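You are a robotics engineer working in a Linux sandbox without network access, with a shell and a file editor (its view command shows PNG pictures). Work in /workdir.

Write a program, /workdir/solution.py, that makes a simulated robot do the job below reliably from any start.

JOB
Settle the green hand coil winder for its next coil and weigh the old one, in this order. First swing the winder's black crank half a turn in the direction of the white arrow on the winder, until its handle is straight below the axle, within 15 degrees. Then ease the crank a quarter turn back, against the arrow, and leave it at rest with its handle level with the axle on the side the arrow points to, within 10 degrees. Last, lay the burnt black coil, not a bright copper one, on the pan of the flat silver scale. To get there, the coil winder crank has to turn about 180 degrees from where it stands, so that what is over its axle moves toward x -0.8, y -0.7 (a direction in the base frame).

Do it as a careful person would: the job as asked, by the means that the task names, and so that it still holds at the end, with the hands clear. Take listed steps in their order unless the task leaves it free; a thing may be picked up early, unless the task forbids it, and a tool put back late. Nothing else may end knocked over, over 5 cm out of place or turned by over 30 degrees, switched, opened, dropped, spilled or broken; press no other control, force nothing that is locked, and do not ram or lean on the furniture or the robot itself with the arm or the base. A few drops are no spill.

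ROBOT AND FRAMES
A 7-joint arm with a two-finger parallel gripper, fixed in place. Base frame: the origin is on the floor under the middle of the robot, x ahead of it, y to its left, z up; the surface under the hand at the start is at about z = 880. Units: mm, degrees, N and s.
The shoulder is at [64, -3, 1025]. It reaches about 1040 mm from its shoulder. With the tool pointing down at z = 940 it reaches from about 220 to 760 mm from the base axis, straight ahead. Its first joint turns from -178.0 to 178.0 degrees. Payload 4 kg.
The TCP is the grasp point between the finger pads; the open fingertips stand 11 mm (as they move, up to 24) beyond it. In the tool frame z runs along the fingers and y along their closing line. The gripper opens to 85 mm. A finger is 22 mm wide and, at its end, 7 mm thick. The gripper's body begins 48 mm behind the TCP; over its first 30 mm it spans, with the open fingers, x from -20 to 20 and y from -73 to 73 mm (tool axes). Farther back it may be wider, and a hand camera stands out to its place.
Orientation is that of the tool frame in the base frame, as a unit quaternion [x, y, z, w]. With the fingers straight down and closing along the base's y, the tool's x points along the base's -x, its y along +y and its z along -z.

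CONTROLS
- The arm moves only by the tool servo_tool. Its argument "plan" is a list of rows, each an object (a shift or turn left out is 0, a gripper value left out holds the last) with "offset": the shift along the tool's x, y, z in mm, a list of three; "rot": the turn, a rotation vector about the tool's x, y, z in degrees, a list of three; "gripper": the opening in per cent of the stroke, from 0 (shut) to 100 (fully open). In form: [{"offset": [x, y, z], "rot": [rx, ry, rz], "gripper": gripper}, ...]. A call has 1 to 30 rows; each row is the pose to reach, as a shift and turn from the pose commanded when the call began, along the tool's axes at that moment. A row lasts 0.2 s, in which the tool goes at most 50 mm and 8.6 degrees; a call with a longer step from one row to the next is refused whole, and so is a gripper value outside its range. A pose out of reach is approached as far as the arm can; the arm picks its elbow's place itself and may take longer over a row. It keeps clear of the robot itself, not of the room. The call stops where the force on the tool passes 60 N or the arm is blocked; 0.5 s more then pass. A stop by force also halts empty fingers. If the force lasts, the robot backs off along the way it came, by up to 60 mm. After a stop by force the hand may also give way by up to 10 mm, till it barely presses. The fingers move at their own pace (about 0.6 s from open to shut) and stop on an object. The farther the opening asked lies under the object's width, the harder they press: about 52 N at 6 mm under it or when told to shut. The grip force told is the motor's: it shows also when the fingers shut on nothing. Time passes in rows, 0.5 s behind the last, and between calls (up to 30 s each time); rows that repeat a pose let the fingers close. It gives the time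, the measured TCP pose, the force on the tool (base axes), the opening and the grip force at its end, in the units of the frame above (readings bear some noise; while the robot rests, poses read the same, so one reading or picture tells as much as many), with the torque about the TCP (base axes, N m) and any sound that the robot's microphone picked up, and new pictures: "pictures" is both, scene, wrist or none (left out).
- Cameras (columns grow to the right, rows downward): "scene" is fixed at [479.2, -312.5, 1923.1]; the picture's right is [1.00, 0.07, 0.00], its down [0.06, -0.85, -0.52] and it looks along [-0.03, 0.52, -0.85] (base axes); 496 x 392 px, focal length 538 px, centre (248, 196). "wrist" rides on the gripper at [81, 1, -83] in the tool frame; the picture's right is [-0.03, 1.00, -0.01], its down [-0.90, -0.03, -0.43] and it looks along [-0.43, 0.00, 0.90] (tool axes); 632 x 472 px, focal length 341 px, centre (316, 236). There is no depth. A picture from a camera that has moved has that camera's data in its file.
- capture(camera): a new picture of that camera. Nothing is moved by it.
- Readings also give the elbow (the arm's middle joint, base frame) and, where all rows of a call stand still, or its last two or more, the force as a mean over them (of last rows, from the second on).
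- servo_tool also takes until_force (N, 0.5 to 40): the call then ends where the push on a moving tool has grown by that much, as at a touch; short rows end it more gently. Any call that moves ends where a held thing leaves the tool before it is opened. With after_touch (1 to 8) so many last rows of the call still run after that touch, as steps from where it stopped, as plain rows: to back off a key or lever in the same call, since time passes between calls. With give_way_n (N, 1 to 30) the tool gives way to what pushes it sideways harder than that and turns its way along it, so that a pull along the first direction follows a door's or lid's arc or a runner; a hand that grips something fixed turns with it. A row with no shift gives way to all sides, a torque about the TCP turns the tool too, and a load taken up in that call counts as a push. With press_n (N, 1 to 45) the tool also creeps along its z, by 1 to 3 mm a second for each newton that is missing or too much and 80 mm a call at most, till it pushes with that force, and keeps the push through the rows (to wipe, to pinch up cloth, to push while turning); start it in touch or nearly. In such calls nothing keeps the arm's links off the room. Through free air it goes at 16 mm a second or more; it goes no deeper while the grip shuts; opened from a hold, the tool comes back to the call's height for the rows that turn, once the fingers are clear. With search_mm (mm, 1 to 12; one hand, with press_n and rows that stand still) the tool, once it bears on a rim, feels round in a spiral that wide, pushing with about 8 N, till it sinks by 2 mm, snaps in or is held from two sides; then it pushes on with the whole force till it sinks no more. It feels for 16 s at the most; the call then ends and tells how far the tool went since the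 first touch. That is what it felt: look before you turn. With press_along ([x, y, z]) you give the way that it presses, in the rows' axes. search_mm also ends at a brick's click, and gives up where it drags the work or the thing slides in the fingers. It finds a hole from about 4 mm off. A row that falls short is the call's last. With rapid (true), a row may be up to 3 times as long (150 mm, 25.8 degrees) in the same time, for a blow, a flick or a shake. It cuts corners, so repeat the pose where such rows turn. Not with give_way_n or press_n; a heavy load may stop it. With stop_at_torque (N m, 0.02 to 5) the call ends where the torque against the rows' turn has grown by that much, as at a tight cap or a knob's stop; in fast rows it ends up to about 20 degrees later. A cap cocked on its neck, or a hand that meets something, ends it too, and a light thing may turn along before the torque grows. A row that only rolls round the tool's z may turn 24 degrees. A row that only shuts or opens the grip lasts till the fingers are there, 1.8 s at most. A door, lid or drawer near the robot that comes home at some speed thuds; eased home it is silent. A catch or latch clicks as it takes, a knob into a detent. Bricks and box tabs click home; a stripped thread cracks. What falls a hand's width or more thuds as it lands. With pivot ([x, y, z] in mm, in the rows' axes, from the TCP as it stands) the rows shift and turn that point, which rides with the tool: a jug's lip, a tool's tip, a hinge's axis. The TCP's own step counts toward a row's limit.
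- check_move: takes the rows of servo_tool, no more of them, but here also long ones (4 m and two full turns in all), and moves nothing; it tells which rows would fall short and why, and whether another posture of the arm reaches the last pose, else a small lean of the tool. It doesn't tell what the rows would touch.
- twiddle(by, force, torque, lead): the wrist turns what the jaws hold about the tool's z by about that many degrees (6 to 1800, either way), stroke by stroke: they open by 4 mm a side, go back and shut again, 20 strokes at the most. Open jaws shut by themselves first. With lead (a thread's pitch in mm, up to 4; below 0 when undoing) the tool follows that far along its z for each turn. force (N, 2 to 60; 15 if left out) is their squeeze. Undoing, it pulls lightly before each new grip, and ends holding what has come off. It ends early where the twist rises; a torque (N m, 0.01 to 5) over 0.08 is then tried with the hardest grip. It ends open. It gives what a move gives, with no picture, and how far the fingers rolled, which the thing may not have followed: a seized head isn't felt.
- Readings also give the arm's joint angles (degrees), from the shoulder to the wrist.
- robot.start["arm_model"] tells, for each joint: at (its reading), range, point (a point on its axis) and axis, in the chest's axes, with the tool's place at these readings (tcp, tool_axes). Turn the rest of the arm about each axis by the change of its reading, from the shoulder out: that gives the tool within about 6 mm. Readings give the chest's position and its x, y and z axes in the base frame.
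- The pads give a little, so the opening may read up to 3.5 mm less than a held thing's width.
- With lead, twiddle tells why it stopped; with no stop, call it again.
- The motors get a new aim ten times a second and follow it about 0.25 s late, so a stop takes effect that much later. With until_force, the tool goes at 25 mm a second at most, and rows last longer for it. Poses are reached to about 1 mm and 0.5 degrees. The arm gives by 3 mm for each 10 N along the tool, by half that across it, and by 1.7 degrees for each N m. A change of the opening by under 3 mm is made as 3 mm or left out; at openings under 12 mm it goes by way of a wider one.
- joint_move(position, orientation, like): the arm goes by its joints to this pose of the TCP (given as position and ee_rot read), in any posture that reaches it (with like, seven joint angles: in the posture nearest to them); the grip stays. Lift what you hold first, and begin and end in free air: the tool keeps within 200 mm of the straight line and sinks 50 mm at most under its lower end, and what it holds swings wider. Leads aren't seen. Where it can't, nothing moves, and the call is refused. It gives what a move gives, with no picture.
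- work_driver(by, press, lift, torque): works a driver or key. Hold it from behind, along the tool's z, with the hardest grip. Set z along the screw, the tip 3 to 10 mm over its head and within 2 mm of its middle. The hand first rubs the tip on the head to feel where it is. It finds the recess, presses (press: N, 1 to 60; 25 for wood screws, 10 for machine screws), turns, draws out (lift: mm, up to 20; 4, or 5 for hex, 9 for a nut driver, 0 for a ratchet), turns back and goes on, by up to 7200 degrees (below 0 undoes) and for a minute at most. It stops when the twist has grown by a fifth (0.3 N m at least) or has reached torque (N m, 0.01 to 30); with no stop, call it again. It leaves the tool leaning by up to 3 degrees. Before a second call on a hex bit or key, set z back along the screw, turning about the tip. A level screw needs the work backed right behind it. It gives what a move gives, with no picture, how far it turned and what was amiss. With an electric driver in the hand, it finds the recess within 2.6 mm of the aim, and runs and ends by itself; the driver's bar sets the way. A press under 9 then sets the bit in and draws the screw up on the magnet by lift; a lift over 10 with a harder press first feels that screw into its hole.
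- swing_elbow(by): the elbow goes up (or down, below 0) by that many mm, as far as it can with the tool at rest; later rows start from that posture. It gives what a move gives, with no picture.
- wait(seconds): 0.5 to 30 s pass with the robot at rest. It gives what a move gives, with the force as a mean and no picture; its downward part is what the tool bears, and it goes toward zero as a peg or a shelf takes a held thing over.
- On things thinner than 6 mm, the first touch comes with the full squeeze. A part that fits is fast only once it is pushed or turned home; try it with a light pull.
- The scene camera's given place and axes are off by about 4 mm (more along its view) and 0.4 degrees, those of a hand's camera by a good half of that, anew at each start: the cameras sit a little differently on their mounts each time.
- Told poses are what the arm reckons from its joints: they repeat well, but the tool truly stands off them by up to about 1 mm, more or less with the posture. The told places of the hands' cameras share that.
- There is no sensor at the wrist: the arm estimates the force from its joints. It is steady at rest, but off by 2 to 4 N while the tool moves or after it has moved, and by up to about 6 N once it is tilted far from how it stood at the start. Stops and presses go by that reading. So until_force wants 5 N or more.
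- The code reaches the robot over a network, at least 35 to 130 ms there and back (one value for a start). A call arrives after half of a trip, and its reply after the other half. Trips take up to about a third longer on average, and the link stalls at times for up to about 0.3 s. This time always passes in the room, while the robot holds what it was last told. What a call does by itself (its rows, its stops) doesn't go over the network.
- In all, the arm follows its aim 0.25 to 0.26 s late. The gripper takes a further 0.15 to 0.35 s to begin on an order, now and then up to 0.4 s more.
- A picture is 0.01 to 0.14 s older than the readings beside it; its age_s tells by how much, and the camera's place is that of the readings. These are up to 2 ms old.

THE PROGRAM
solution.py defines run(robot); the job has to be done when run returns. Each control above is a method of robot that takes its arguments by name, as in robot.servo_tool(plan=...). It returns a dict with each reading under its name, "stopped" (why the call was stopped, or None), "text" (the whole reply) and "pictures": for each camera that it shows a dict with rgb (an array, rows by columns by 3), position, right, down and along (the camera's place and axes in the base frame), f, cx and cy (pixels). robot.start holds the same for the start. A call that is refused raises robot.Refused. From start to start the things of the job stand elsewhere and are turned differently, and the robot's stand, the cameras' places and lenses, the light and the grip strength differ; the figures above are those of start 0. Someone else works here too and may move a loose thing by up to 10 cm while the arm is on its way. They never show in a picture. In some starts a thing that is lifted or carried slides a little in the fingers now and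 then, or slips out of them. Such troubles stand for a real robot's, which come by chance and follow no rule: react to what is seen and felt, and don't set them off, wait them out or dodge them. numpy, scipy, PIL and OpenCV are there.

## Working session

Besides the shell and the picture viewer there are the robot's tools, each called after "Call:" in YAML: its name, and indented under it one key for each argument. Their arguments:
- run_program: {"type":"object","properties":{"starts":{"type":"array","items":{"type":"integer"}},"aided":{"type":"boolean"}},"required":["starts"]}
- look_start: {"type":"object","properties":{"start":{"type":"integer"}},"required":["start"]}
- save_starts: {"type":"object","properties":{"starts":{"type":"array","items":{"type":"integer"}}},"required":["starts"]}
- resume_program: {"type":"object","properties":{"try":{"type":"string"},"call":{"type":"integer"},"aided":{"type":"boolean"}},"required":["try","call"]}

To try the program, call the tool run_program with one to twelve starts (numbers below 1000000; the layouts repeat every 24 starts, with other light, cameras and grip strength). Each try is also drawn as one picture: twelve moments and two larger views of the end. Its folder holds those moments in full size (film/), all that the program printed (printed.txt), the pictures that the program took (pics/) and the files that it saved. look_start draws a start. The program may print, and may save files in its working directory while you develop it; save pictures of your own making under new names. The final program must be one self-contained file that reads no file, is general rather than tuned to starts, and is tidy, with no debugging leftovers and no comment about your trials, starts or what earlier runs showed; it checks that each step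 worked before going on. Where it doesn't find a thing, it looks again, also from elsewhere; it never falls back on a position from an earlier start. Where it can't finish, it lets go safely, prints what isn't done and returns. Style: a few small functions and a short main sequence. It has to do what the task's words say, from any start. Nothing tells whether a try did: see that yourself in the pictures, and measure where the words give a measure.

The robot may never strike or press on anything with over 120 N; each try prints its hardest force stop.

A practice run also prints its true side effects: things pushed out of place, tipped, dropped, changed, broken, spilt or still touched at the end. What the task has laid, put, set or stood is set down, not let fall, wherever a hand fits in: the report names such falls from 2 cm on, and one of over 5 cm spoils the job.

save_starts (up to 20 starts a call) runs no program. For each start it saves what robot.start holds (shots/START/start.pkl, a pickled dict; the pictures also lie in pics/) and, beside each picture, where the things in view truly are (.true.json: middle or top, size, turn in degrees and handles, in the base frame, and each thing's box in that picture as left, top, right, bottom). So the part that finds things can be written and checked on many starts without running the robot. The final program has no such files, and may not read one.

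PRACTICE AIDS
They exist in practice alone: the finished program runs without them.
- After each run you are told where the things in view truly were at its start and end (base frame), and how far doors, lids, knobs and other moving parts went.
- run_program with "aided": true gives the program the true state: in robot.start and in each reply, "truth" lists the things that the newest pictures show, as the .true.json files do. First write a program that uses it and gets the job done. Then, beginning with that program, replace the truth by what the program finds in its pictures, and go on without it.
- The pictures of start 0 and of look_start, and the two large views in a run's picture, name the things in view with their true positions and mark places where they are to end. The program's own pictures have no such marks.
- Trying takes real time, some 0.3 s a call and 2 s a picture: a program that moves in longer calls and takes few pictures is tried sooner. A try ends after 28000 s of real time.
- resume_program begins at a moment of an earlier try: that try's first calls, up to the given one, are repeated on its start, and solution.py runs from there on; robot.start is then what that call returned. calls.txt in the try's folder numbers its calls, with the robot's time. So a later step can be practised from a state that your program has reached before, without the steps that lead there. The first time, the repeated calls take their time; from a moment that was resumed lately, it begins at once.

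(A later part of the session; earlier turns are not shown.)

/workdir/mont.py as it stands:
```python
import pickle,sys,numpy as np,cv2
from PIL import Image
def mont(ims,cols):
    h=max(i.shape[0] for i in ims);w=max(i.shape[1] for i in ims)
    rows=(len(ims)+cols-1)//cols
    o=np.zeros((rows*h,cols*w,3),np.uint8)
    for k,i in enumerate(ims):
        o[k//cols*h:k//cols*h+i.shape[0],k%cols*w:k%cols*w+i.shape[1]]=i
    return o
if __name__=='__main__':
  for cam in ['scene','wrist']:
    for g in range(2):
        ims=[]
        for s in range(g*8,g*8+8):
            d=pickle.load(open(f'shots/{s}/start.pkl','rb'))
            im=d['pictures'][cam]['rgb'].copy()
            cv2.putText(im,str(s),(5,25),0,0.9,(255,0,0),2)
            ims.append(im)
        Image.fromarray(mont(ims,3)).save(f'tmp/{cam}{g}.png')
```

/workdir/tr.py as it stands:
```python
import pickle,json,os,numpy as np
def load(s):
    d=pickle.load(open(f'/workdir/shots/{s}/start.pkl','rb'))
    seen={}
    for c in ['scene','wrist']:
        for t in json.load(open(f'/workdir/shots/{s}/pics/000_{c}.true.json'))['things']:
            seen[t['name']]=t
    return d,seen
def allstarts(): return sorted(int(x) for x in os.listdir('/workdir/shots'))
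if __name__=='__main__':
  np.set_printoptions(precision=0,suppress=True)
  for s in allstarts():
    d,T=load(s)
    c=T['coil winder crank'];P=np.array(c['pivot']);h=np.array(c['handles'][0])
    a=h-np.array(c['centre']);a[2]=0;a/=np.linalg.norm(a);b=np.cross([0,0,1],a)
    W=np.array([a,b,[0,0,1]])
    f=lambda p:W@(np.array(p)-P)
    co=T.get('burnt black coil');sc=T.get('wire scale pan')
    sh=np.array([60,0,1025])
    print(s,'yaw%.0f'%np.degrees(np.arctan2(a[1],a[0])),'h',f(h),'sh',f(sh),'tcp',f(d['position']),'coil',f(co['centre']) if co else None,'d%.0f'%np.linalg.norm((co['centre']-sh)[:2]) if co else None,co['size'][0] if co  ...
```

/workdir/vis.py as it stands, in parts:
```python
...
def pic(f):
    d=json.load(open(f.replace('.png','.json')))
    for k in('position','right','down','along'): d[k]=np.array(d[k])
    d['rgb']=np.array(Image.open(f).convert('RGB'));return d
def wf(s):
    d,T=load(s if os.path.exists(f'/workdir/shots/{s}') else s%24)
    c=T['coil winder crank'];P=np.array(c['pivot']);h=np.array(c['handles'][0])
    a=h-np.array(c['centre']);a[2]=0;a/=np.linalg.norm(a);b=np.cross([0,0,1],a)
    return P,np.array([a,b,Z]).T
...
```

View /workdir/tmp/a.png

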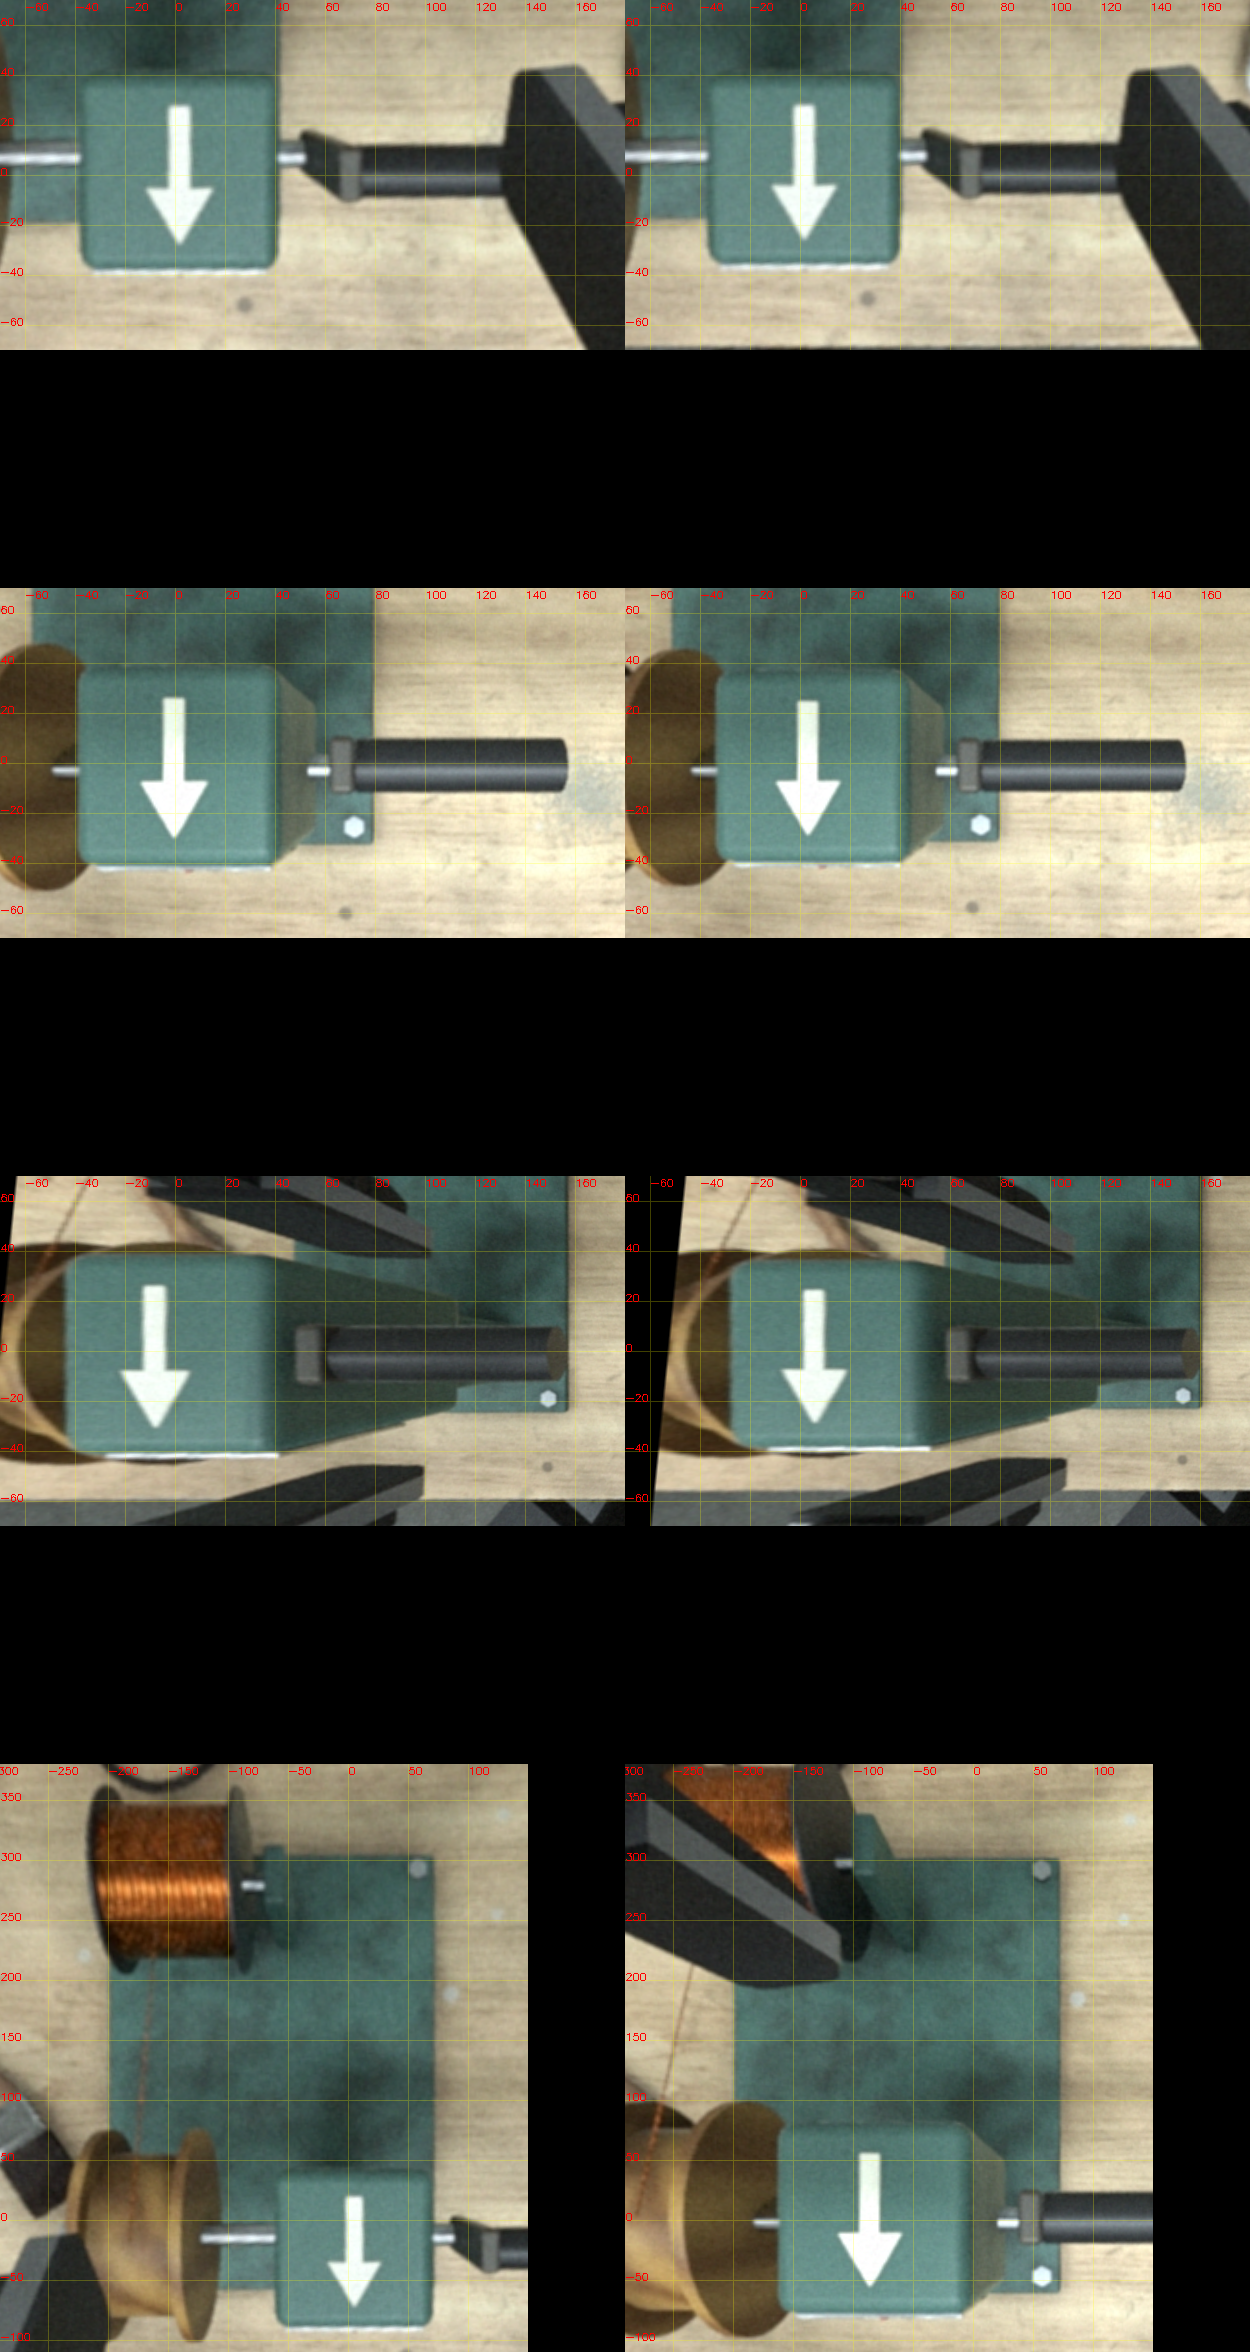

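```bash
cd /workdir; cat > p_base.py <<'E'
import cv2
import numpy as np
from scipy import ndimage, optimize
from scipy.spatial.transform import Rotation

X, Y, Z = np.eye(3)

ARROW = np.array([(-4.5, 28), (4.5, 28), (4.5, -5.5), (13.5, -5.5), (0, -28), (-13.5, -5.5), (-4.5, -5.5)])
ARROW_Z = 85.5
BENCH_Z = -170.0


def turn(axis, degrees):
    return Rotation.from_rotvec(np.multiply(axis, degrees), degrees=True).as_matrix()


def unit(v):
    return v / np.linalg.norm(v, axis=-1, keepdims=True)


def bearing(v):
    return np.degrees(np.arctan2(v[1], v[0]))


def grid(xs, ys):
    x, y = np.meshgrid(xs, ys)
    return np.stack([x, y, 0 * x], -1).astype(float)


def project(pic, points):
    d = points - pic["position"]
    depth = np.maximum(d @ pic["along"], 1e-3)
    return np.stack([pic["cx"] - 0.5 + pic["f"] * (d @ pic["right"]) / depth,
                     pic["cy"] - 0.5 + pic["f"] * (d @ pic["down"]) / depth], -1)


def on_plane(pic, pixels, z):
    uv = (np.asarray(pixels, float) + 0.5 - [pic["cx"], pic["cy"]]) / pic["f"]
    rays = uv[..., :1] * pic["right"] + uv[..., 1:] * pic["down"] + pic["along"]
    return pic["position"] + rays * (z - pic["position"][2]) / np.minimum(rays[..., 2:], -1e-3)


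def colours(pic, points):
    """The colours seen at points in space; NaN outside the picture."""
    uv = project(pic, points)
    at = [uv[..., 1], uv[..., 0]]
    return np.stack([ndimage.map_coordinates(pic["rgb"][..., c], at, float, order=1, cval=np.nan)
                     for c in range(3)], -1)


def standardised(values):
    values = np.nan_to_num(values).ravel()
    values = values - values.mean()
    return values / (np.linalg.norm(values) + 1e-9)


def outlines(mask, least, most):
    found, _ = cv2.findContours(mask.astype(np.uint8), cv2.RETR_LIST, cv2.CHAIN_APPROX_NONE)
    return [c[:, 0] for c in found if len(c) > 12 and least < cv2.contourArea(c) < most]


ARROW_PATCH = grid(np.arange(-22, 22.5), np.arange(-33, 33.5))
ARROW_DEPTH = np.array([[cv2.pointPolygonTest(ARROW.astype(np.float32), (x, y), True) for x, y, _ in row]
                        for row in ARROW_PATCH])


def find_arrow(pic, z):
    """The white arrow on green, taken to lie at height z: (middle, winder's yaw), or None."""
    def seen(pose):
        return colours(pic, [pose[0], pose[1], z] + pose[3] * ARROW_PATCH @ turn(Z, pose[2]).T)

    def misfit(pose):
        blur = 0.5 + np.linalg.norm([pose[0], pose[1], z] - pic["position"]) / pic["f"]
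        return standardised(seen(pose)[..., 0]) - standardised(np.tanh(ARROW_DEPTH / blur))

    guesses = []
    red = cv2.GaussianBlur(pic["rgb"][..., 0], (0, 0), 0.7)
    for level in range(80, 240, 20):
        for outline in outlines(red > level, 15, 15000):
            m = cv2.moments(on_plane(pic, outline, z)[:, :2].astype(np.float32))
            if 250 < m["m00"] < 1100:
                yaw = np.degrees(np.arctan2(2 * m["mu11"], m["mu20"] - m["mu02"])) / 2
                pose = [m["m10"] / m["m00"], m["m01"] / m["m00"], yaw + 90, 1]
                r, g, _ = np.median(seen(pose)[ARROW_DEPTH < -4], axis=0)
                if g > 1.12 * r:
                    guesses += [pose, np.add(pose, [0, 0, 180, 0])]
    if not guesses:
        return None
    guess = min(guesses, key=lambda pose: np.sum(misfit(pose) ** 2))
    fit = optimize.least_squares(misfit, guess, x_scale=[1, 1, 2, 0.03], max_nfev=30)
    return np.array([*fit.x[:2], z]), fit.x[2], fit.x[3], 1 - fit.cost, len(guesses)
E
cat > t_arrow.py <<'E'
from p_base import *
from vis import wf,load,allstarts
import time
np.set_printoptions(precision=1,suppress=True)
for s in allstarts():
    d,T=load(s);P,W=wf(s);o=''
    for c in('scene','wrist'):
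        t=time.time();r=find_arrow(d['pictures'][c],P[2]+85.5)
        o+=' | %-52s'%('None' if r is None else '%s %.1f s%.2f ncc%.2f n%d %.1fs'%(((r[0]-P)@W)[:2],(r[1]-bearing(W[:,0])+180)%360-180,r[2],r[3],r[4],time.time()-t))
    c=d['pictures']['scene'];aim=on_plane(c,[c['cx'],c['cy']],950)
    print('%2d'%s,o,((aim-P)@W)[:2].round(),'%.0f'%(bearing(aim-[60,0,0])-bearing(P-[60,0,0])),'%.0f'%(bearing(np.array(d['position'])-[60,0,0])-bearing(P-[60,0,0])))
E
python t_arrow.py
```

```text
 0  | [-7.9  5.5] 0.1 s0.95 ncc0.99 n16 0.1s               | [-2.5 -1.8] 0.1 s0.97 ncc0.99 n14 0.1s               [86. 65.] -11 0
 1  | [ 7.7 -3.4] 0.1 s0.92 ncc0.97 n12 0.1s               | [-4.   0.9] 1.3 s0.99 ncc0.99 n14 0.1s               [26. 51.] -3 -30
 2  | [-12.2   5.5] 1.4 s0.96 ncc0.98 n24 0.1s             | None                                                 [ 86. 109.] -3 -52
 3  | [-3.9  0.5] 0.6 s0.93 ncc0.96 n10 0.1s               | [-1.7 -2.4] 0.4 s0.95 ncc0.99 n24 0.1s               [77. 13.] -13 -21
 4  | [-11.2   9.6] -0.5 s0.94 ncc0.98 n8 0.1s             | [-41.9   0.5] -159.8 s0.99 ncc0.45 n2 0.1s           [118. 206.] -15 -14
 5  | [ 3.8 -1.4] 7.8 s0.80 ncc0.86 n14 0.1s               | [-1.2 -1.1] 0.2 s0.98 ncc0.99 n16 0.1s               [24. 40.] -2 -21
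 6  | [-5.1 -1.1] -0.3 s0.95 ncc0.99 n14 0.1s              | [-90.7 -61.7] 10.3 s1.13 ncc0.39 n2 0.1s             [  9. -82.] -0 28
 7  | [1.1 2.9] 0.2 s0.95 ncc0.98 n10 0.1s                 | [-0.5 -3.1] -0.3 s0.95 ncc0.97 n14 0.1s              [ 76. 140.] -5 26
 8  | [ 19.9 -10.4] -0.1 s0.94 ncc0.99 n14 0.1s            | None                                                 [ 48. -61.] -9 -55
 9  | [ 6.2 -3.6] -1.3 s0.89 ncc0.97 n14 0.1s              | [ 7.1 -2.5] -20.0 s0.92 ncc0.68 n2 0.1s              [176. 193.] -38 23
10  | [ 0.1 -0.5] 0.3 s0.95 ncc0.96 n10 0.1s               | [ 1.4 -5.1] -0.2 s0.95 ncc0.96 n12 0.1s              [63. 57.] -10 1
11  | [-5.3 -3. ] -0.2 s0.95 ncc0.99 n12 0.1s              | None                                                 [102. -45.] -13 -40
12  | [ 0.7 -8.4] 0.5 s0.95 ncc0.98 n20 0.1s               | [ 38.6 -86.5] 14.2 s1.20 ncc0.76 n12 0.1s            [35. 75.] -3 -24
13  | [-8.1 -9.7] 1.3 s0.97 ncc0.98 n12 0.1s               | None                                                 [26. 80.] -5 22
14  | [-6.1 -3.8] -0.1 s0.96 ncc0.99 n16 0.1s              | [ 2.3 -3.2] 0.1 s0.95 ncc0.97 n24 0.1s               [154. 150.] -27 -12
15  | [ -1.2 -12.3] -0.4 s0.96 ncc0.98 n10 0.1s            | [276.1 266.7] -164.4 s0.97 ncc0.24 n2 0.1s           [202. 275.] -28 -34
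16  | [-11.6  -3.5] 0.0 s0.96 ncc0.99 n14 0.1s             | [137.4 130.8] -82.9 s0.74 ncc0.36 n2 0.1s            [233. 243.] -29 -35
17  | [  5.4 -11.7] -0.2 s0.93 ncc0.96 n10 0.1s            | None                                                 [ 95. 116.] -6 23
18  | [-13.3  -5.5] 0.0 s0.96 ncc0.99 n14 0.1s             | [-2.6 -3.8] -0.1 s0.95 ncc0.98 n12 0.1s              [192. 144.] -39 -11
19  | [ 2.5 -2.2] 0.6 s0.96 ncc0.99 n18 0.1s               | None                                                 [26. 52.] -3 -42
20  | [ -0.2 -10.6] 0.9 s0.93 ncc0.97 n10 0.1s             | [-0.8 -1.1] 0.1 s0.96 ncc0.98 n16 0.1s               [ 20. 112.] -2 10
21  | [-7.8 -5. ] 0.4 s0.96 ncc0.99 n18 0.1s               | [-1.1 -3.1] -0.3 s0.95 ncc0.98 n12 0.1s              [156.  67.] -20 1
22  | [12.1 -8.9] 0.3 s0.94 ncc0.99 n12 0.1s               | [257.3 -57.6] 21.9 s1.25 ncc0.56 n2 0.1s             [ 66. -22.] -9 -57
23  | [5.2 2.3] -0.3 s0.95 ncc0.99 n12 0.1s                | [ -13.  -248.6] 88.4 s1.14 ncc0.40 n2 0.1s           [ 77. -63.] -9 -12
24  | [-0.9  7.2] 0.4 s0.96 ncc0.99 n10 0.1s               | [0.2 0.1] 0.1 s0.97 ncc0.99 n18 0.1s                 [70. 57.] -9 -3
25  | [ 8.  -2.6] -0.5 s0.94 ncc0.99 n12 0.1s              | [215.1  -4.7] -131.3 s0.76 ncc0.48 n6 0.1s           [112.   5.] -15 -41
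28  | [13.6 -6.4] 0.3 s0.95 ncc0.98 n26 0.1s               | [ 33.8 -78.9] 9.9 s1.15 ncc0.61 n2 0.1s              [-17. -61.] 5 -3
34  | [-6.2 11.1] 0.4 s0.94 ncc0.98 n18 0.1s               | [-3.2 -4.6] 0.1 s0.93 ncc0.98 n18 0.1s               [61. 99.] -10 9
52  | [1.6 1.8] 0.2 s0.94 ncc0.99 n10 0.1s                 | [-210.3 -276.1] -91.7 s0.96 ncc0.62 n14 0.1s         [14. 13.] -2 27
76  | [-6.6 -2.5] -0.3 s0.96 ncc0.99 n10 0.1s              | None                                                 [101. 294.] -15 -26
```

```bash
cd /workdir; cat > t_ik.py <<'E'
from p_base import *
from vis import wf,load,allstarts
S=np.array([60,0,1025.]);L1,L2,L3=421,314.3,309.6
def ik(p,R):
    w=p-L3*R[:,2]-S;d=np.linalg.norm(w)
    c=(d*d-L1*L1-L2*L2)/2/L1/L2
    if abs(c)>1: return None
    q4=np.arccos(c);q1=bearing(w)
    q2=np.degrees(np.arccos(w[2]/d)-np.arctan2(L2*np.sin(q4),L1+L2*c));q4=np.degrees(q4)
    M=(turn(Z,q1)@turn(Y,q2+q4)).T@R@np.diag([-1,-1,1.])
    e=Rotation.from_matrix(M).as_euler('ZYZ',degrees=True)
    return np.array([q1,q2,0,q4,-e[0],e[1],-e[2]])
def ok(q): return q is not None and 15<q[3]<138 and q[5]<112 and q[5]>15 and abs(q[4])<160 and abs(q[6])<165
DOWN=np.diag([1.,-1,-1])
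if __name__=='__main__':
  for beta in (0,15,30,45):
    print('beta',beta)
    for s in range(24):
        P,W=wf(s);o=''
        for th0,th1 in((0,90),(90,180),(0,180)):
            good=[f for f in range(-120,30,5) if all(ok(ik(P+W@turn(X,t)@[128,0,80],W@turn(X,f+t-th0)@turn(Y,beta)@DOWN)) for t in range(th0,th1+1,10))]
            o+=' %-14s'%(str((good[0],good[-1],len(good))) if good else '-')
        print('%2d'%s,o,end='\n' if s%3==2 else ' || ')
E
python t_ik.py
```

```text
beta 0
 0  -              -              -              ||  1  -              -              -              ||  2  (5, 20, 4)     (-20, 20, 9)   -             
 3  -              -              -              ||  4  -              -              -              ||  5  -              (-35, -30, 2)  -             
 6  -              -              -              ||  7  -              (-35, -35, 1)  -              ||  8  -              -              -             
 9  -              -              -              || 10  -              -              -              || 11  -              (-25, -25, 1)  -             
12  -              -              -              || 13  -              -              -              || 14  -              -              -             
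15  -              -              -              || 16  -              -              -              || 17  -              (-35, -30, 2)  -             
18  -              -              -              || 19  -              -              -              || 20  -              -              -             
21  -              -              -              || 22  -              -              -              || 23  (10, 15, 2)    (-10, 15, 6)   -             
beta 15
 0  -              -              -              ||  1  -              (-35, -25, 3)  -              ||  2  (15, 20, 2)    (-5, 25, 7)    -             
 3  -              -              -              ||  4  -              -              -              ||  5  (-5, 20, 6)    (-25, 20, 10)  -             
 6  -              -              -              ||  7  (-5, 25, 7)    (-25, 20, 10)  -              ||  8  -              -              -             
 9  -              -              -              || 10  -              -              -              || 11  (0, 20, 5)     (-20, 15, 8)   -             
12  (0, 20, 5)     (-20, 15, 8)   -              || 13  -              -              -              || 14  -              -              -             
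15  -              -              -              || 16  -              -              -              || 17  (-5, 20, 6)    (-25, 20, 10)  -             
18  -              -              -              || 19  (15, 15, 1)    (-10, 20, 7)   -              || 20  -              -              -             
21  -              -              -              || 22  -              -              -              || 23  (15, 20, 2)    (-5, 25, 7)    -             
beta 30
 0  -              (-30, -20, 3)  -              ||  1  (-5, 25, 7)    (-25, 25, 11)  -              ||  2  -              (5, 25, 5)     -             
 3  -              -              -              ||  4  -              (-35, -30, 2)  -              ||  5  (5, 20, 4)     (-15, 20, 8)   -             
 6  (-5, 25, 4)    (-20, 20, 9)   -              ||  7  (5, 20, 4)     (-15, 25, 9)   -              ||  8  (-5, 25, 7)    (-25, 25, 11)  -             
 9  -              -              -              || 10  -              -              -              || 11  (5, 20, 4)     (-10, 25, 8)   -             
12  (5, 20, 4)     (-15, 25, 9)   -              || 13  -              (-40, -35, 2)  -              || 14  -              (-75, -75, 1)  -             
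15  -              -              -              || 16  -              -              -              || 17  (5, 20, 4)     (-15, 20, 8)   -             
18  -              -              -              || 19  (15, 25, 3)    (-5, 25, 7)    -              || 20  (-5, 25, 7)    (-25, 25, 11)  -             
21  -              (-30, -30, 1)  -              || 22  -              (-30, -20, 3)  -              || 23  (20, 25, 2)    (0, 25, 6)     -             
beta 45
 0  (-5, 25, 7)    (-25, 25, 11)  -              ||  1  (5, 20, 4)     (-15, 25, 9)   -              ||  2  -              -              -             
 3  -              (-60, -55, 2)  -              ||  4  -              (-40, 15, 12)  -              ||  5  -              (0, 20, 5)     -             
 6  (0, 25, 6)     (-20, 25, 10)  -              ||  7  -              (-5, 20, 6)    -              ||  8  (5, 25, 5)     (-20, 25, 10)  -             
 9  -              (-90, -75, 4)  -              || 10  -              (-40, -5, 8)   -              || 11  (15, 20, 2)    (-5, 25, 7)    -             
12  (15, 20, 2)    (-5, 25, 7)    -              || 13  (-5, 25, 7)    (-35, 25, 13)  -              || 14  -              (-95, -75, 5)  -             
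15  -              (-50, -40, 3)  -              || 16  -              (-40, -10, 7)  -              || 17  -              (0, 20, 5)     -             
18  -              (-80, -75, 2)  -              || 19  (15, 25, 3)    (-5, 25, 7)    -              || 20  (5, 25, 5)     (-20, 25, 10)  -             
21  (-5, 25, 7)    (-30, 25, 12)  -              || 22  (-5, 25, 7)    (-30, 25, 12)  -              || 23  (25, 25, 1)    (10, 25, 4)    -             
```

```bash
cd /workdir; python -c "
from t_ik import *
print(ik(np.array([420.8,203.9,1130.9]),turn(Z,-49)@DOWN))
print(ik(np.array([349.2,318.1,1379.9]),turn(Z,47.7)@DOWN@turn(Y,35)))
P,W=wf(0)
for f in range(-40,70,10): print(f,ik(P+W@[128,0,80],W@turn(X,f)@DOWN).round(),ik(P+W@[128,-80,0],W@turn(X,f)@DOWN).round())
"
```

```text
[ 2.94722260e+01  1.37686410e+01  0.00000000e+00  7.50285576e+01
 -6.36110936e-15  9.12028014e+01 -7.84722260e+01]
[ 4.77417726e+01  1.27023086e-02  0.00000000e+00  5.33609518e+01
  2.39694156e-02  9.16263529e+01 -3.35378017e-02]
-40 [ 34.  45.   0.  36.   7. 138. -79.] [ 32.  33.   0.  73.   6. 113. -81.]
-30 [ 33.  37.   0.  46.   5. 127. -80.] [ 32.  26.   0.  80.   5. 104. -81.]
-20 [ 32.  29.   0.  56.   3. 115. -80.] [ 31.  19.   0.  86.   4.  94. -80.]
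-10 [ 31.  21.   0.  65.   2. 103. -80.] [ 29.  12.   0.  93.   2.  85. -78.]
0 [ 30.  14.   0.  75.  -0.  91. -79.] [ 27.   5.   0. 101.  -0.  74. -76.]
10 [ 28.   7.   0.  85.  -2.  79. -77.] [ 25.  -2.   0. 109.  -3.  64. -72.]
20 [ 26.  -0.   0.  95.  -6.  66. -74.] [ 21.  -9.   0. 117.  -9.  53. -66.]
30 [ 23.  -6.   0. 105. -11.  53. -68.] [ 16. -14.   0. 126. -18.  42. -54.]
40 [ 20. -11.   0. 114. -21.  41. -57.] [  9. -18.   0. 134. -37.  35. -32.]
50 [ 16. -15.   0. 124. -41.  30. -36.] [ -1. -20.   0. 143. -66.  34.   2.]
60 [ 11. -16.   0. 134. -77.  27.   2.] [-13. -17.   0. 152. -91.  45.  36.]
```

```bash
cd /workdir; python - <<'E'
s=open('p_base.py').read()
s=s.replace("    return np.array([*fit.x[:2], z]), fit.x[2], fit.x[3], 1 - fit.cost, len(guesses)","    return (np.array([*fit.x[:2], z]), fit.x[2]) if fit.cost < 0.1 else None")
s=s.replace("ARROW = np.array([(-4.5, 28), (4.5, 28), (4.5, -5.5), (13.5, -5.5), (0, -28), (-13.5, -5.5), (-4.5, -5.5)])","ARROW = np.array([(-4, 27.5), (4, 27.5), (4, -5.5), (13, -5.5), (0, -27.5), (-13, -5.5), (-4, -5.5)])")
open('p_base.py','w').write(s)
E
cat > p_arm.py <<'E'


SHOULDER = np.array([60.0, 0.0, 1025.0])
UPPER_ARM, FOREARM, HAND = 421.0, 314.3, 309.6
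DOWN = np.diag([1.0, -1.0, -1.0])
CRANK_R, HANDLE_R, HANDLE_END = 80.0, 11.0, 155.0


class Trouble(Exception):
    pass


def posture(p, R):
    """Joint angles that reach a pose with the elbow up."""
    wrist = p - HAND * R[:, 2] - SHOULDER
    span = np.linalg.norm(wrist)
    bend = np.arccos(np.clip((span ** 2 - UPPER_ARM ** 2 - FOREARM ** 2) / (2 * UPPER_ARM * FOREARM), -1, 1))
    lean = np.arccos(wrist[2] / span) - np.arctan2(FOREARM * np.sin(bend), UPPER_ARM + FOREARM * np.cos(bend))
    lean, bend = np.degrees([lean, bend])
    m = (turn(Z, bearing(wrist)) @ turn(Y, lean + bend)).T @ R
    return np.array([bearing(wrist), lean, 0, bend, -bearing(m[:, 2]),
                     np.degrees(np.arccos(np.clip(m[2, 2], -1, 1))), bearing(m[2])])


def slack(p, R):
    """Degrees left to the nearest joint limit in a pose."""
    q = posture(p, R)
    return min(q[3] - 10, 145 - q[3], 175 - abs(q[4]), 117 - q[5], q[5] - 5, 175 - abs(q[6]))


class Arm:
    def __init__(self, robot):
        self.robot = robot
        self.note(robot.start)
        pic = robot.start["pictures"]["wrist"]
        self.eye = (pic["position"] - self.p) @ self.R

    def note(self, reply):
        self.reply = reply
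        self.p = np.array(reply["position"])
        self.R = Rotation.from_quat(reply["ee_rot"]).as_matrix()
        print('t',reply['t'],'p',reply['position'],'q',reply['joint angles'],'F',reply['force'],'M',reply['moment'],'g',reply['grip_width'],reply['grasp_force'],reply['stopped']) #DBG
        return reply

    def follow(self, poses, **options):
        for i in range(0, len(poses), 30):
            plan = [{"offset": ((p - self.p) @ self.R).tolist(),
                     "rot": Rotation.from_matrix(self.R.T @ R).as_rotvec(degrees=True).tolist()}
                    for p, R in poses[i:i + 30]]
            if self.note(self.robot.servo_tool(plan=plan, **options))["stopped"]:
                return False
        return True

    def move(self, p, R=None, step=35, **options):
        R = self.R if R is None else R
        spin = Rotation.from_matrix(self.R.T @ R).as_rotvec(degrees=True)
        n = int(max(np.linalg.norm(p - self.p) / step, np.linalg.norm(spin) / 7)) + 1
        ok = self.follow([(self.p + t * (p - self.p), self.R @ turn(spin, t)) for t in np.arange(1, n + 1) / n], **options)
        print('   err %.1f %.1f'%(np.linalg.norm(p-self.p),np.degrees(Rotation.from_matrix(self.R.T @ R).magnitude())),posture(p,R).round()) #DBG
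        return ok

    def jaws(self, width):
        return self.note(self.robot.servo_tool(plan=[{"gripper": width / 0.85}]))["grip_width"]

    def view_pose(self, target, eye):
        home = SHOULDER + turn(Z, bearing(eye - SHOULDER)) @ [400, 0, 300]
        for t in np.arange(0, 1, 0.03):
            at = eye + t * (home - eye)
            along = unit(target - at)
            y = unit(np.cross(along, turn(Z, bearing(target - SHOULDER)) @ [1, 0, 0.3]))
            for pitch in (15, 22):
                R = np.column_stack([np.cross(y, along), y, along]) @ turn(Y, pitch)
                p = at - R @ self.eye
                if slack(p, R) > 6:
                    return p, R
        raise Trouble("no place to look from")

    def picture(self, camera="wrist"):
        return self.robot.capture(camera=camera)["pictures"][camera]

    def look(self, target, eye):
        self.move(*self.view_pose(target, eye))
        return self.picture()


class Frame:
    def __init__(self, origin, yaw):
        self.origin, self.R = origin, turn(Z, yaw)

    def __call__(self, *point):
        return self.origin + self.R @ point

    def local(self, points):
        return (points - self.origin) @ self.R


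def meeting_point(eyes, points):
    across = [np.eye(3) - np.outer(d, d) for d in unit(np.subtract(points, eyes))]
    return np.linalg.solve(sum(across), sum(a @ e for a, e in zip(across, eyes)))


CRANK_EYES = [(0, -50, 310), (220, -60, 310)]


def crank_pictures(arm, winder):
    return [arm.look(winder(85, -30, 50), winder(*eye)) for eye in CRANK_EYES]


def handle_contrast(pic, winder, end, gap):
    axis = winder.R[:, 0]
    sight = end - pic["position"]
    side = unit(np.cross(axis, sight))
    back = np.cross(side, axis) * -np.sign(sight @ axis)
    spine = end - np.outer(np.linspace(8, 65, 12), axis)
    arc = np.radians(np.linspace(-45, 45, 12))
    edges = np.array([spine + HANDLE_R * side, spine - HANDLE_R * side,
                      end + HANDLE_R * (np.outer(np.cos(arc), back) + np.outer(np.sin(arc), side))])
    normals = np.array([side, -side, axis])[:, None]
    steps = gap * np.array([1, 0.6, 0.3, -0.3, -0.6, -1])[:, None, None, None]
    green = colours(pic, edges + steps * normals)[..., 1]
    outside, inside = green[:3].mean(0), green[3:].mean(0)
    return np.nan_to_num((outside - inside) / (green[0] + green[-1] + 20)).mean(1)


def crank_angle(pics, winder):
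    def contrast(end, gap):
        return np.mean([handle_contrast(pic, winder, winder(*end), gap) for pic in pics])

    end = max((turn(X, a) @ [HANDLE_END, 0, CRANK_R] for a in range(0, 360, 3)), key=lambda e: contrast(e, 8))
    for gap in (6, 3):
        end = optimize.minimize(lambda e: -contrast(e, gap), end, method="Nelder-Mead",
                                options={"initial_simplex": end + np.vstack([np.zeros(3), 2 * np.eye(3)]), "xatol": 0.1}).x
    print('HANDLE',end.round(1),'ang %.1f'%np.degrees(np.arctan2(-end[1], end[2])),[handle_contrast(pic, winder, winder(*end), 3).round(2) for pic in pics]) #DBG
    return (np.degrees(np.arctan2(-end[1], end[2])) + 90) % 360 - 90


def handle_pose(winder, angle, roll, lean):
    return winder(*turn(X, angle) @ [122, 0, CRANK_R]), winder.R @ turn(X, roll) @ turn(Y, lean) @ DOWN


def plan_stroke(winder, begin, end):
    strokes = [[handle_pose(winder, a, roll + a - (begin + end) / 2, lean) for a in np.linspace(begin, end, 12)]
               for roll in range(-30, 41, 5) for lean in (15, 30)]
    return max(strokes, key=lambda poses: min(slack(*pose) for pose in poses))


def swing(arm, winder, begin, end):
    stops = np.linspace(begin, end, int(abs(end - begin) / 50) + 2)
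    for k in range(len(stops) - 1):
        stroke = plan_stroke(winder, *stops[k:k + 2])
        p, R = stroke[0]
        if k == 0:
            near = p - 50 * R[:, 2]
            arm.move(np.array([*near[:2], winder.origin[2] + 150]), R)
            arm.jaws(45)
            arm.move(near, R)
        arm.move(p, R, step=15)
        arm.jaws(19)
        arm.follow(stroke[1:])
        arm.jaws(45)
    arm.move(arm.p - 50 * arm.R[:, 2], step=15)
    arm.move(np.array([*arm.p[:2], winder.origin[2] + 150]))
    arm.jaws(85)
E
cat > t_plan.py <<'E'
exec(open('p_base.py').read()+open('p_arm.py').read())
from vis import wf,load,allstarts
np.set_printoptions(precision=0,suppress=True,linewidth=200)
A=Arm.__new__(Arm);A.eye=np.array([81,1,-83.])
for s in range(24):
    P,W=wf(s);w=Frame(P,bearing(W[:,0]));o=''
    for e in CRANK_EYES:
        p,R=A.view_pose(w(85,-30,50),w(*e));o+=' %s %s'%(w.local(p+R@A.eye),posture(p,R)[[1,3,4,5,6]])
    for b in range(0,180,45):
        st=plan_stroke(w,b,b+45);z=st[0][1][:,2]@W
        hi=[slack(np.array([*(p-50*R[:,2])[:2],P[2]+150]),R) for p,R in (st[0],st[-1])]
        o+=' |r%.0f l%.0f s%.0f h%.0f,%.0f'%(np.degrees(np.arctan2(z[1],-z[2])),np.degrees(np.arcsin(-z[0])),min(slack(*q) for q in st),*hi)
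    print(s,o)
E
python t_plan.py
```

```text
0  [  0. -50. 310.] [ -8.  81.  28.  99. -33.] [220. -60. 310.] [  3.  74. -36. 110.  41.] |r7 l30 s22 h9,23 |r-3 l30 s19 h1,20 |r-12 l30 s21 h-6,22 |r-12 l30 s27 h-7,27
1  [  0. -50. 310.] [-13.  88.  28.  93. -35.] [220. -60. 310.] [  6.  73. -37. 106.  39.] |r18 l30 s24 h11,17 |r13 l30 s23 h7,15 |r3 l30 s24 h-0,18 |r-2 l30 s30 h-4,23
2  [ -0. -50. 310.] [  3.  74.  22.  80. -19.] [207. -73. 307.] [ 29.  37. -35. 108.  19.] |r18 l15 s18 h-7,35 |r18 l15 s25 h6,32 |r18 l15 s35 h7,35 |r18 l15 s43 h6,40
3  [ -0. -50. 310.] [ -9.  81.  26. 110. -39.] [223. -48. 307.] [-13.  96. -42. 111.  64.] |r-12 l15 s18 h4,34 |r-22 l15 s14 h-2,28 |r-37 l30 s16 h-11,14 |r-37 l30 s23 h-12,18
4  [ -0. -50. 310.] [ 15.  55.  24. 104. -20.] [220. -60. 310.] [  2.  78. -37.  91.  36.] |r3 l30 s22 h14,34 |r-7 l30 s21 h6,41 |r-17 l30 s23 h-3,44 |r-12 l30 s29 h0,50
5  [  0. -50. 310.] [-12.  88.  27.  88. -31.] [220. -60. 310.] [ 13.  61. -35. 109.  31.] |r13 l15 s26 h13,28 |r8 l15 s24 h9,25 |r18 l30 s29 h3,15 |r13 l30 s34 h0,21
6  [ -0. -50. 310.] [  0.  74.  26.  95. -27.] [220. -60. 310.] [ 10.  65. -36. 107.  33.] |r12 l30 s25 h11,32 |r7 l30 s21 h8,29 |r-3 l30 s25 h-1,31 |r-3 l30 s31 h-3,35
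7  [  0. -50. 310.] [-11.  85.  27.  92. -31.] [220. -60. 310.] [ 11.  63. -36. 109.  32.] |r13 l15 s26 h13,28 |r3 l15 s22 h4,26 |r13 l30 s27 h1,16 |r8 l30 s33 h-3,21
8  [  0. -50. 310.] [-12.  86.  28.  96. -35.] [220. -60. 310.] [  4.  74. -38. 106.  40.] |r17 l30 s24 h12,18 |r7 l30 s21 h4,16 |r-3 l30 s24 h-3,19 |r-8 l30 s29 h-8,23Traceback (most recent call last):
  File "/workdir/t_plan.py", line 8, in <module>
    p,R=A.view_pose(w(85,-30,50),w(*e));o+=' %s %s'%(w.local(p+R@A.eye),posture(p,R)[[1,3,4,5,6]])
        ~~~~~~~~~~~^^^^^^^^^^^^^^^^^^^^
  File "<string>", line 167, in view_pose
Trouble: no place to look from
```

```bash
cd /workdir; python - <<'E'
s=open('p_arm.py').read()
a=s.index("class Arm:");b=s.index("class Frame:")
s=s[:a]+'''def eased(p, R):
    """The pose with the tool pitched by as little as it takes to be in reach."""
    hinge = turn(Z, bearing(p - SHOULDER)) @ -Y
    for pitch in sorted(range(-40, 61, 2), key=abs):
        if slack(p, turn(hinge, pitch) @ R) >= 5:
            return p, turn(hinge, pitch) @ R
    return p, R


def between(start, end, step):
    """Poses in rows' steps along the straight way from one pose to another."""
    (p, R), (q, S) = start, end
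    spin = Rotation.from_matrix(R.T @ S).as_rotvec(degrees=True)
    n = int(max(np.linalg.norm(q - p) / step, np.linalg.norm(spin) / 7)) + 1
    return [(p + t * (q - p), R @ turn(spin, t)) for t in np.arange(1, n + 1) / n]


class Arm:
    def __init__(self, robot):
        self.robot = robot
        self.note(robot.start)
        pic = robot.start["pictures"]["wrist"]
        self.eye = (pic["position"] - self.p) @ self.R

    def note(self, reply):
        self.reply = reply
        self.p = np.array(reply["position"])
        self.R = Rotation.from_quat(reply["ee_rot"]).as_matrix()
        print('t',reply['t'],'p',reply['position'],'q',reply['joint angles'],'F',reply['force'],'M',reply['moment'],'g',reply['grip_width'],reply['grasp_force'],reply['stopped']) #DBG
        return reply

    def follow(self, poses, step=35, **options):
        rows = sum((between(a, b, step) for a, b in zip([(self.p, self.R)] + poses, poses)), [])
        for i in range(0, len(rows), 30):
            plan = [{"offset": ((p - self.p) @ self.R).tolist(),
                     "rot": Rotation.from_matrix(self.R.T @ R).as_rotvec(degrees=True).tolist()}
                    for p, R in rows[i:i + 30]]
            if self.note(self.robot.servo_tool(plan=plan, **options))["stopped"]:
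                return False
        p,R=poses[-1];print('   err %.1f %.1f'%(np.linalg.norm(p-self.p),np.degrees(Rotation.from_matrix(self.R.T @ R).magnitude())),posture(p,R).round(), self.reply['text'] if np.linalg.norm(p-self.p)>8 else '') #DBG
        return True

    def move(self, p, R=None, **options):
        return self.follow([(p, self.R if R is None else R)], **options)

    def travel(self, p, R):
        return self.follow([eased(*pose) for pose in between((self.p, self.R), (p, R), 35)])

    def jump(self, p, R):
        self.note(self.robot.joint_move(position=p.tolist(), orientation=Rotation.from_matrix(R).as_quat().tolist(),
                                        like=posture(p, R).tolist()))

    def jaws(self, width):
        return self.note(self.robot.servo_tool(plan=[{"gripper": width / 0.85}]))["grip_width"]

    def picture(self, camera="wrist"):
        return self.robot.capture(camera=camera)["pictures"][camera]

    def look(self, p, R):
        self.travel(p, R)
        return self.picture()


'''+s[b:]
a=s.index("CRANK_EYES =");b=s.index("def handle_contrast")
s=s[:a]+'''def crank_views(winder):
    return [eased(winder(a, -25, 175), winder.R @ turn(Y, lean) @ DOWN) for a, lean in ((30, -25), (115, 0))]


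'''+s[b:]
a=s.index("def swing(")
s=s[:a]+'''def swing(arm, winder, begin, end):
    stops = np.linspace(begin, end, int(abs(end - begin) / 50) + 2)
    strokes = [plan_stroke(winder, a, b) for a, b in zip(stops, stops[1:])]
    p, R = handle_pose(winder, begin, 0, 10)
    arm.travel(np.array([*p[:2], winder.origin[2] + 150]) + 20 * winder.R[:, 0], R)
    arm.jaws(45)
    arm.move(p, R, step=25)
    for stroke in strokes:
        arm.move(*stroke[0])
        arm.jaws(19)
        arm.follow(stroke[1:])
        arm.jaws(45)
    p, R = handle_pose(winder, end, 0, 10)
    arm.move(p, R)
    arm.travel(np.array([*p[:2], winder.origin[2] + 150]) + 20 * winder.R[:, 0], R)
    arm.jaws(85)
'''
open('p_arm.py','w').write(s)
E
cat > t_plan.py <<'E'
exec(open('p_base.py').read()+open('p_arm.py').read())
from vis import wf,load,allstarts
np.set_printoptions(precision=0,suppress=True,linewidth=200)
for s in range(24):
    P,W=wf(s);w=Frame(P,bearing(W[:,0]));o=''
    for p,R in crank_views(w):
        o+=' %s %.0f'%(w.local(p+R@[81,1,-83]),slack(p,R))
    for b in (0,90,180):
        p,R=handle_pose(w,b,0,10)
        o+=' |%.0f %.0f'%(slack(p,R),slack(np.array([*p[:2],P[2]+150])+20*W[:,0],R))
    for b in range(0,180,45):
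        st=plan_stroke(w,b,b+45);z=st[0][1][:,2]@W
        o+=' |r%.0f l%.0f s%.0f w%.0f'%(np.degrees(np.arctan2(z[1],-z[2])),np.degrees(np.arcsin(-z[0])),min(slack(*q) for q in st),min(np.linalg.norm((p-HAND*R[:,2]-SHOULDER)[:2]) for p,R in st))
    print(s,o)
E
python t_plan.py
```

```text
0  [ 68. -26. 284.] 6 [196. -26. 258.] 9 |23 9 |39 12 |48 9 |r7 l30 s22 w268 |r-3 l30 s19 w272 |r-12 l30 s21 w309 |r-12 l30 s27 w349
1  [ 68. -26. 284.] 14 [196. -26. 258.] 10 |22 8 |38 10 |49 8 |r18 l30 s24 w333 |r13 l30 s23 w330 |r3 l30 s24 w346 |r-2 l30 s30 w381
2  [ 68. -26. 284.] 15 [188. -39. 264.] 5 |-12 -16 |22 -19 |27 -16 |r18 l15 s18 w440 |r18 l15 s25 w432 |r18 l15 s35 w440 |r18 l15 s43 w466
3  [ 75. -40. 281.] 7 [196. -26. 258.] 12 |30 16 |29 15 |29 16 |r-12 l15 s18 w109 |r-22 l15 s14 w130 |r-37 l30 s16 w254 |r-37 l30 s23 w306
4  [ 79. -53. 276.] 7 [197. -32. 257.] 7 |22 6 |42 14 |49 6 |r3 l30 s22 w257 |r-7 l30 s21 w267 |r-17 l30 s23 w329 |r-12 l30 s29 w365
5  [ 68. -26. 284.] 17 [196. -26. 258.] 7 |17 1 |35 6 |44 1 |r13 l15 s26 w318 |r8 l15 s24 w316 |r18 l30 s29 w394 |r13 l30 s34 w417
6  [ 68. -30. 284.] 6 [195. -29. 258.] 6 |18 2 |37 9 |46 2 |r12 l30 s25 w310 |r7 l30 s21 w304 |r-3 l30 s25 w340 |r-3 l30 s31 w382
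7  [ 68. -26. 284.] 14 [196. -26. 258.] 5 |17 1 |34 6 |44 1 |r13 l15 s26 w296 |r3 l15 s22 w299 |r13 l30 s27 w375 |r8 l30 s33 w402
8  [ 68. -26. 284.] 11 [196. -26. 258.] 9 |22 7 |38 10 |49 7 |r17 l30 s24 w311 |r7 l30 s21 w311 |r-3 l30 s24 w333 |r-8 l30 s29 w374
9  [ 87. -49. 273.] 6 [196. -26. 258.] 8 |27 14 |24 10 |19 14 |r-12 l15 s17 w14 |r-22 l15 s13 w36 |r-42 l15 s14 w161 |r-53 l30 s20 w277
10  [ 71. -37. 283.] 6 [196. -26. 258.] 8 |25 11 |41 13 |44 11 |r-3 l15 s19 w160 |r-12 l15 s16 w176 |r-22 l15 s19 w239 |r-22 l30 s25 w333
11  [ 68. -26. 284.] 11 [194. -31. 260.] 7 |13 -9 |33 4 |40 -9 |r12 l15 s27 w322 |r18 l30 s25 w382 |r18 l30 s30 w393 |r12 l30 s37 w430
12  [ 68. -26. 284.] 11 [194. -31. 260.] 8 |13 -6 |33 4 |41 -6 |r12 l15 s26 w312 |r17 l30 s24 w374 |r12 l30 s29 w390 |r12 l30 s35 w420
13  [ 68. -26. 284.] 7 [196. -26. 258.] 11 |25 11 |36 11 |36 11 |r-2 l15 s20 w183 |r-3 l30 s17 w252 |r-17 l30 s19 w285 |r-22 l30 s24 w333
14  [ 89. -46. 272.] 6 [196. -26. 258.] 12 |34 21 |31 21 |30 21 |r-12 l15 s20 w131 |r-28 l15 s18 w163 |r-38 l15 s18 w225 |r-42 l15 s25 w301
15  [ 72. -37. 282.] 6 [196. -26. 258.] 11 |28 15 |34 14 |34 15 |r-7 l30 s18 w184 |r-17 l30 s15 w195 |r-28 l30 s16 w247 |r-32 l15 s24 w287
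16  [ 70. -33. 284.] 6 [196. -26. 258.] 10 |25 12 |35 12 |36 12 |r-3 l30 s17 w212 |r-13 l30 s14 w219 |r-23 l30 s18 w260 |r-28 l30 s23 w320
17  [ 68. -26. 284.] 17 [196. -26. 258.] 6 |16 0 |34 5 |44 0 |r18 l15 s27 w323 |r7 l15 s26 w324 |r17 l30 s27 w402 |r17 l30 s34 w418
18  [ 86. -49. 274.] 6 [196. -26. 258.] 8 |27 13 |24 10 |20 13 |r-13 l15 s17 w24 |r-23 l15 s13 w45 |r-42 l15 s15 w169 |r-48 l15 s21 w252
19  [ 73. -66. 274.] 6 [196. -52. 254.] 5 |-10 -10 |25 -13 |22 -10 |r18 l30 s24 w405 |r18 l30 s31 w384 |r12 l30 s35 w415 |r18 l30 s41 w457
20  [ 68. -26. 284.] 11 [196. -26. 258.] 9 |21 7 |37 10 |49 7 |r18 l30 s24 w311 |r8 l30 s21 w311 |r-2 l30 s24 w332 |r-7 l30 s29 w372
21  [ 69. -30. 284.] 7 [196. -26. 258.] 8 |23 9 |39 11 |45 9 |r7 l30 s20 w251 |r-2 l30 s18 w255 |r-12 l30 s20 w290 |r-18 l30 s25 w345
22  [ 69. -30. 284.] 6 [196. -26. 258.] 7 |23 8 |40 12 |50 8 |r8 l30 s22 w264 |r-2 l30 s20 w269 |r-12 l30 s21 w311 |r-12 l30 s28 w356
23  [ 66. -37. 285.] 7 [189. -46. 262.] 9 |-10 -13 |23 -17 |25 -13 |r18 l15 s23 w390 |r18 l15 s31 w375 |r13 l15 s33 w400 |r13 l15 s38 w441
```

```bash
cd /workdir; python - <<'E'
s=open('p_arm.py').read()
s=s.replace("    return min(q[3] - 10, 145 - q[3], 175 - abs(q[4]), 117 - q[5], q[5] - 5, 175 - abs(q[6]))",
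"    off_axis = np.linalg.norm((p - HAND * R[:, 2] - SHOULDER)[:2])\n    return min(q[3] - 10, 145 - q[3], 175 - abs(q[4]), 117 - q[5], q[5] - 5, 175 - abs(q[6]), off_axis / 5 - 15)")
s=s.replace("[122, 0, CRANK_R]","[127, 0, CRANK_R]")
a=s.index("def swing(")
s=s[:a]+'''def way_to_handle(winder, angle):
    def way(roll, lean):
        p, R = handle_pose(winder, angle, roll, lean)
        near = p - 45 * R[:, 2]
        return [(np.array([*near[:2], winder.origin[2] + 140]), R), (near, R), (p, R)]

    return max((way(roll, lean) for roll in (0, 10, 20, 30) for lean in (10, 0)),
               key=lambda poses: min(12, *(slack(*pose) for pose in poses)))


def swing(arm, winder, begin, end):
    stops = np.linspace(begin, end, int(abs(end - begin) / 50) + 2)
    strokes = [plan_stroke(winder, a, b) for a, b in zip(stops, stops[1:])]
    over, *down = way_to_handle(winder, begin)
    arm.travel(*over)
    arm.jaws(45)
    arm.follow(down, step=25)
    for stroke in strokes:
        arm.move(*stroke[0])
        arm.jaws(19)
        arm.follow(stroke[1:])
        arm.jaws(45)
    arm.follow(way_to_handle(winder, end)[::-1], step=25)
    arm.jaws(85)
'''
open('p_arm.py','w').write(s)
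E
cat > p_main.py <<'E'


def overhead(arm, spot, height, pitch=20):
    R = turn(Z, bearing(spot - SHOULDER)) @ DOWN @ turn(Y, pitch)
    out = turn(Z, bearing(spot - SHOULDER)) @ X
    r = np.clip(np.linalg.norm((spot - SHOULDER)[:2]) - 90, 280, 680)
    return eased(np.array([*(SHOULDER + r * out)[:2], height]), R)


def run(robot):
    arm = Arm(robot)
    for pic in robot.start["pictures"].values():
        found = find_arrow(pic, 1135)
        if found:
            break
    else:
        c=[t for t in robot.start['truth'] if t['name']=='coil winder crank'][0]
        found=np.array(c['pivot'])+Z*85,bearing(c['axis'])
    winder = Frame(found[0] - ARROW_Z * Z, found[1])
    arm.jump(*crank_views(winder)[0])
    pics = [arm.look(*view) for view in crank_views(winder)]
    arrows = [find_arrow(pic, 1135) for pic in pics]
    print('ARROWS',arrows)
    winder = Frame(meeting_point([p['position'] for p in pics], [a[0] for a in arrows]) - ARROW_Z * Z, bearing(sum(turn(Z, a[1]) @ X for a in arrows)))
    print('WINDER',winder.origin.round(1),bearing(winder.R[:,0]))
    angle = crank_angle(pics, winder)
    for goal in (180, 90):
        swing(arm, winder, angle, goal)
        angle = crank_angle([arm.look(*view) for view in crank_views(winder)[::-1]], winder)
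    for spot in ((330,50),(0,200),(-300,300)):
        arm.look(*overhead(arm, winder(*spot,0), winder.origin[2]+150))
    arm.picture('scene')
E
cat p_base.py p_arm.py p_main.py > solution.py
```

```text
(no output)
```

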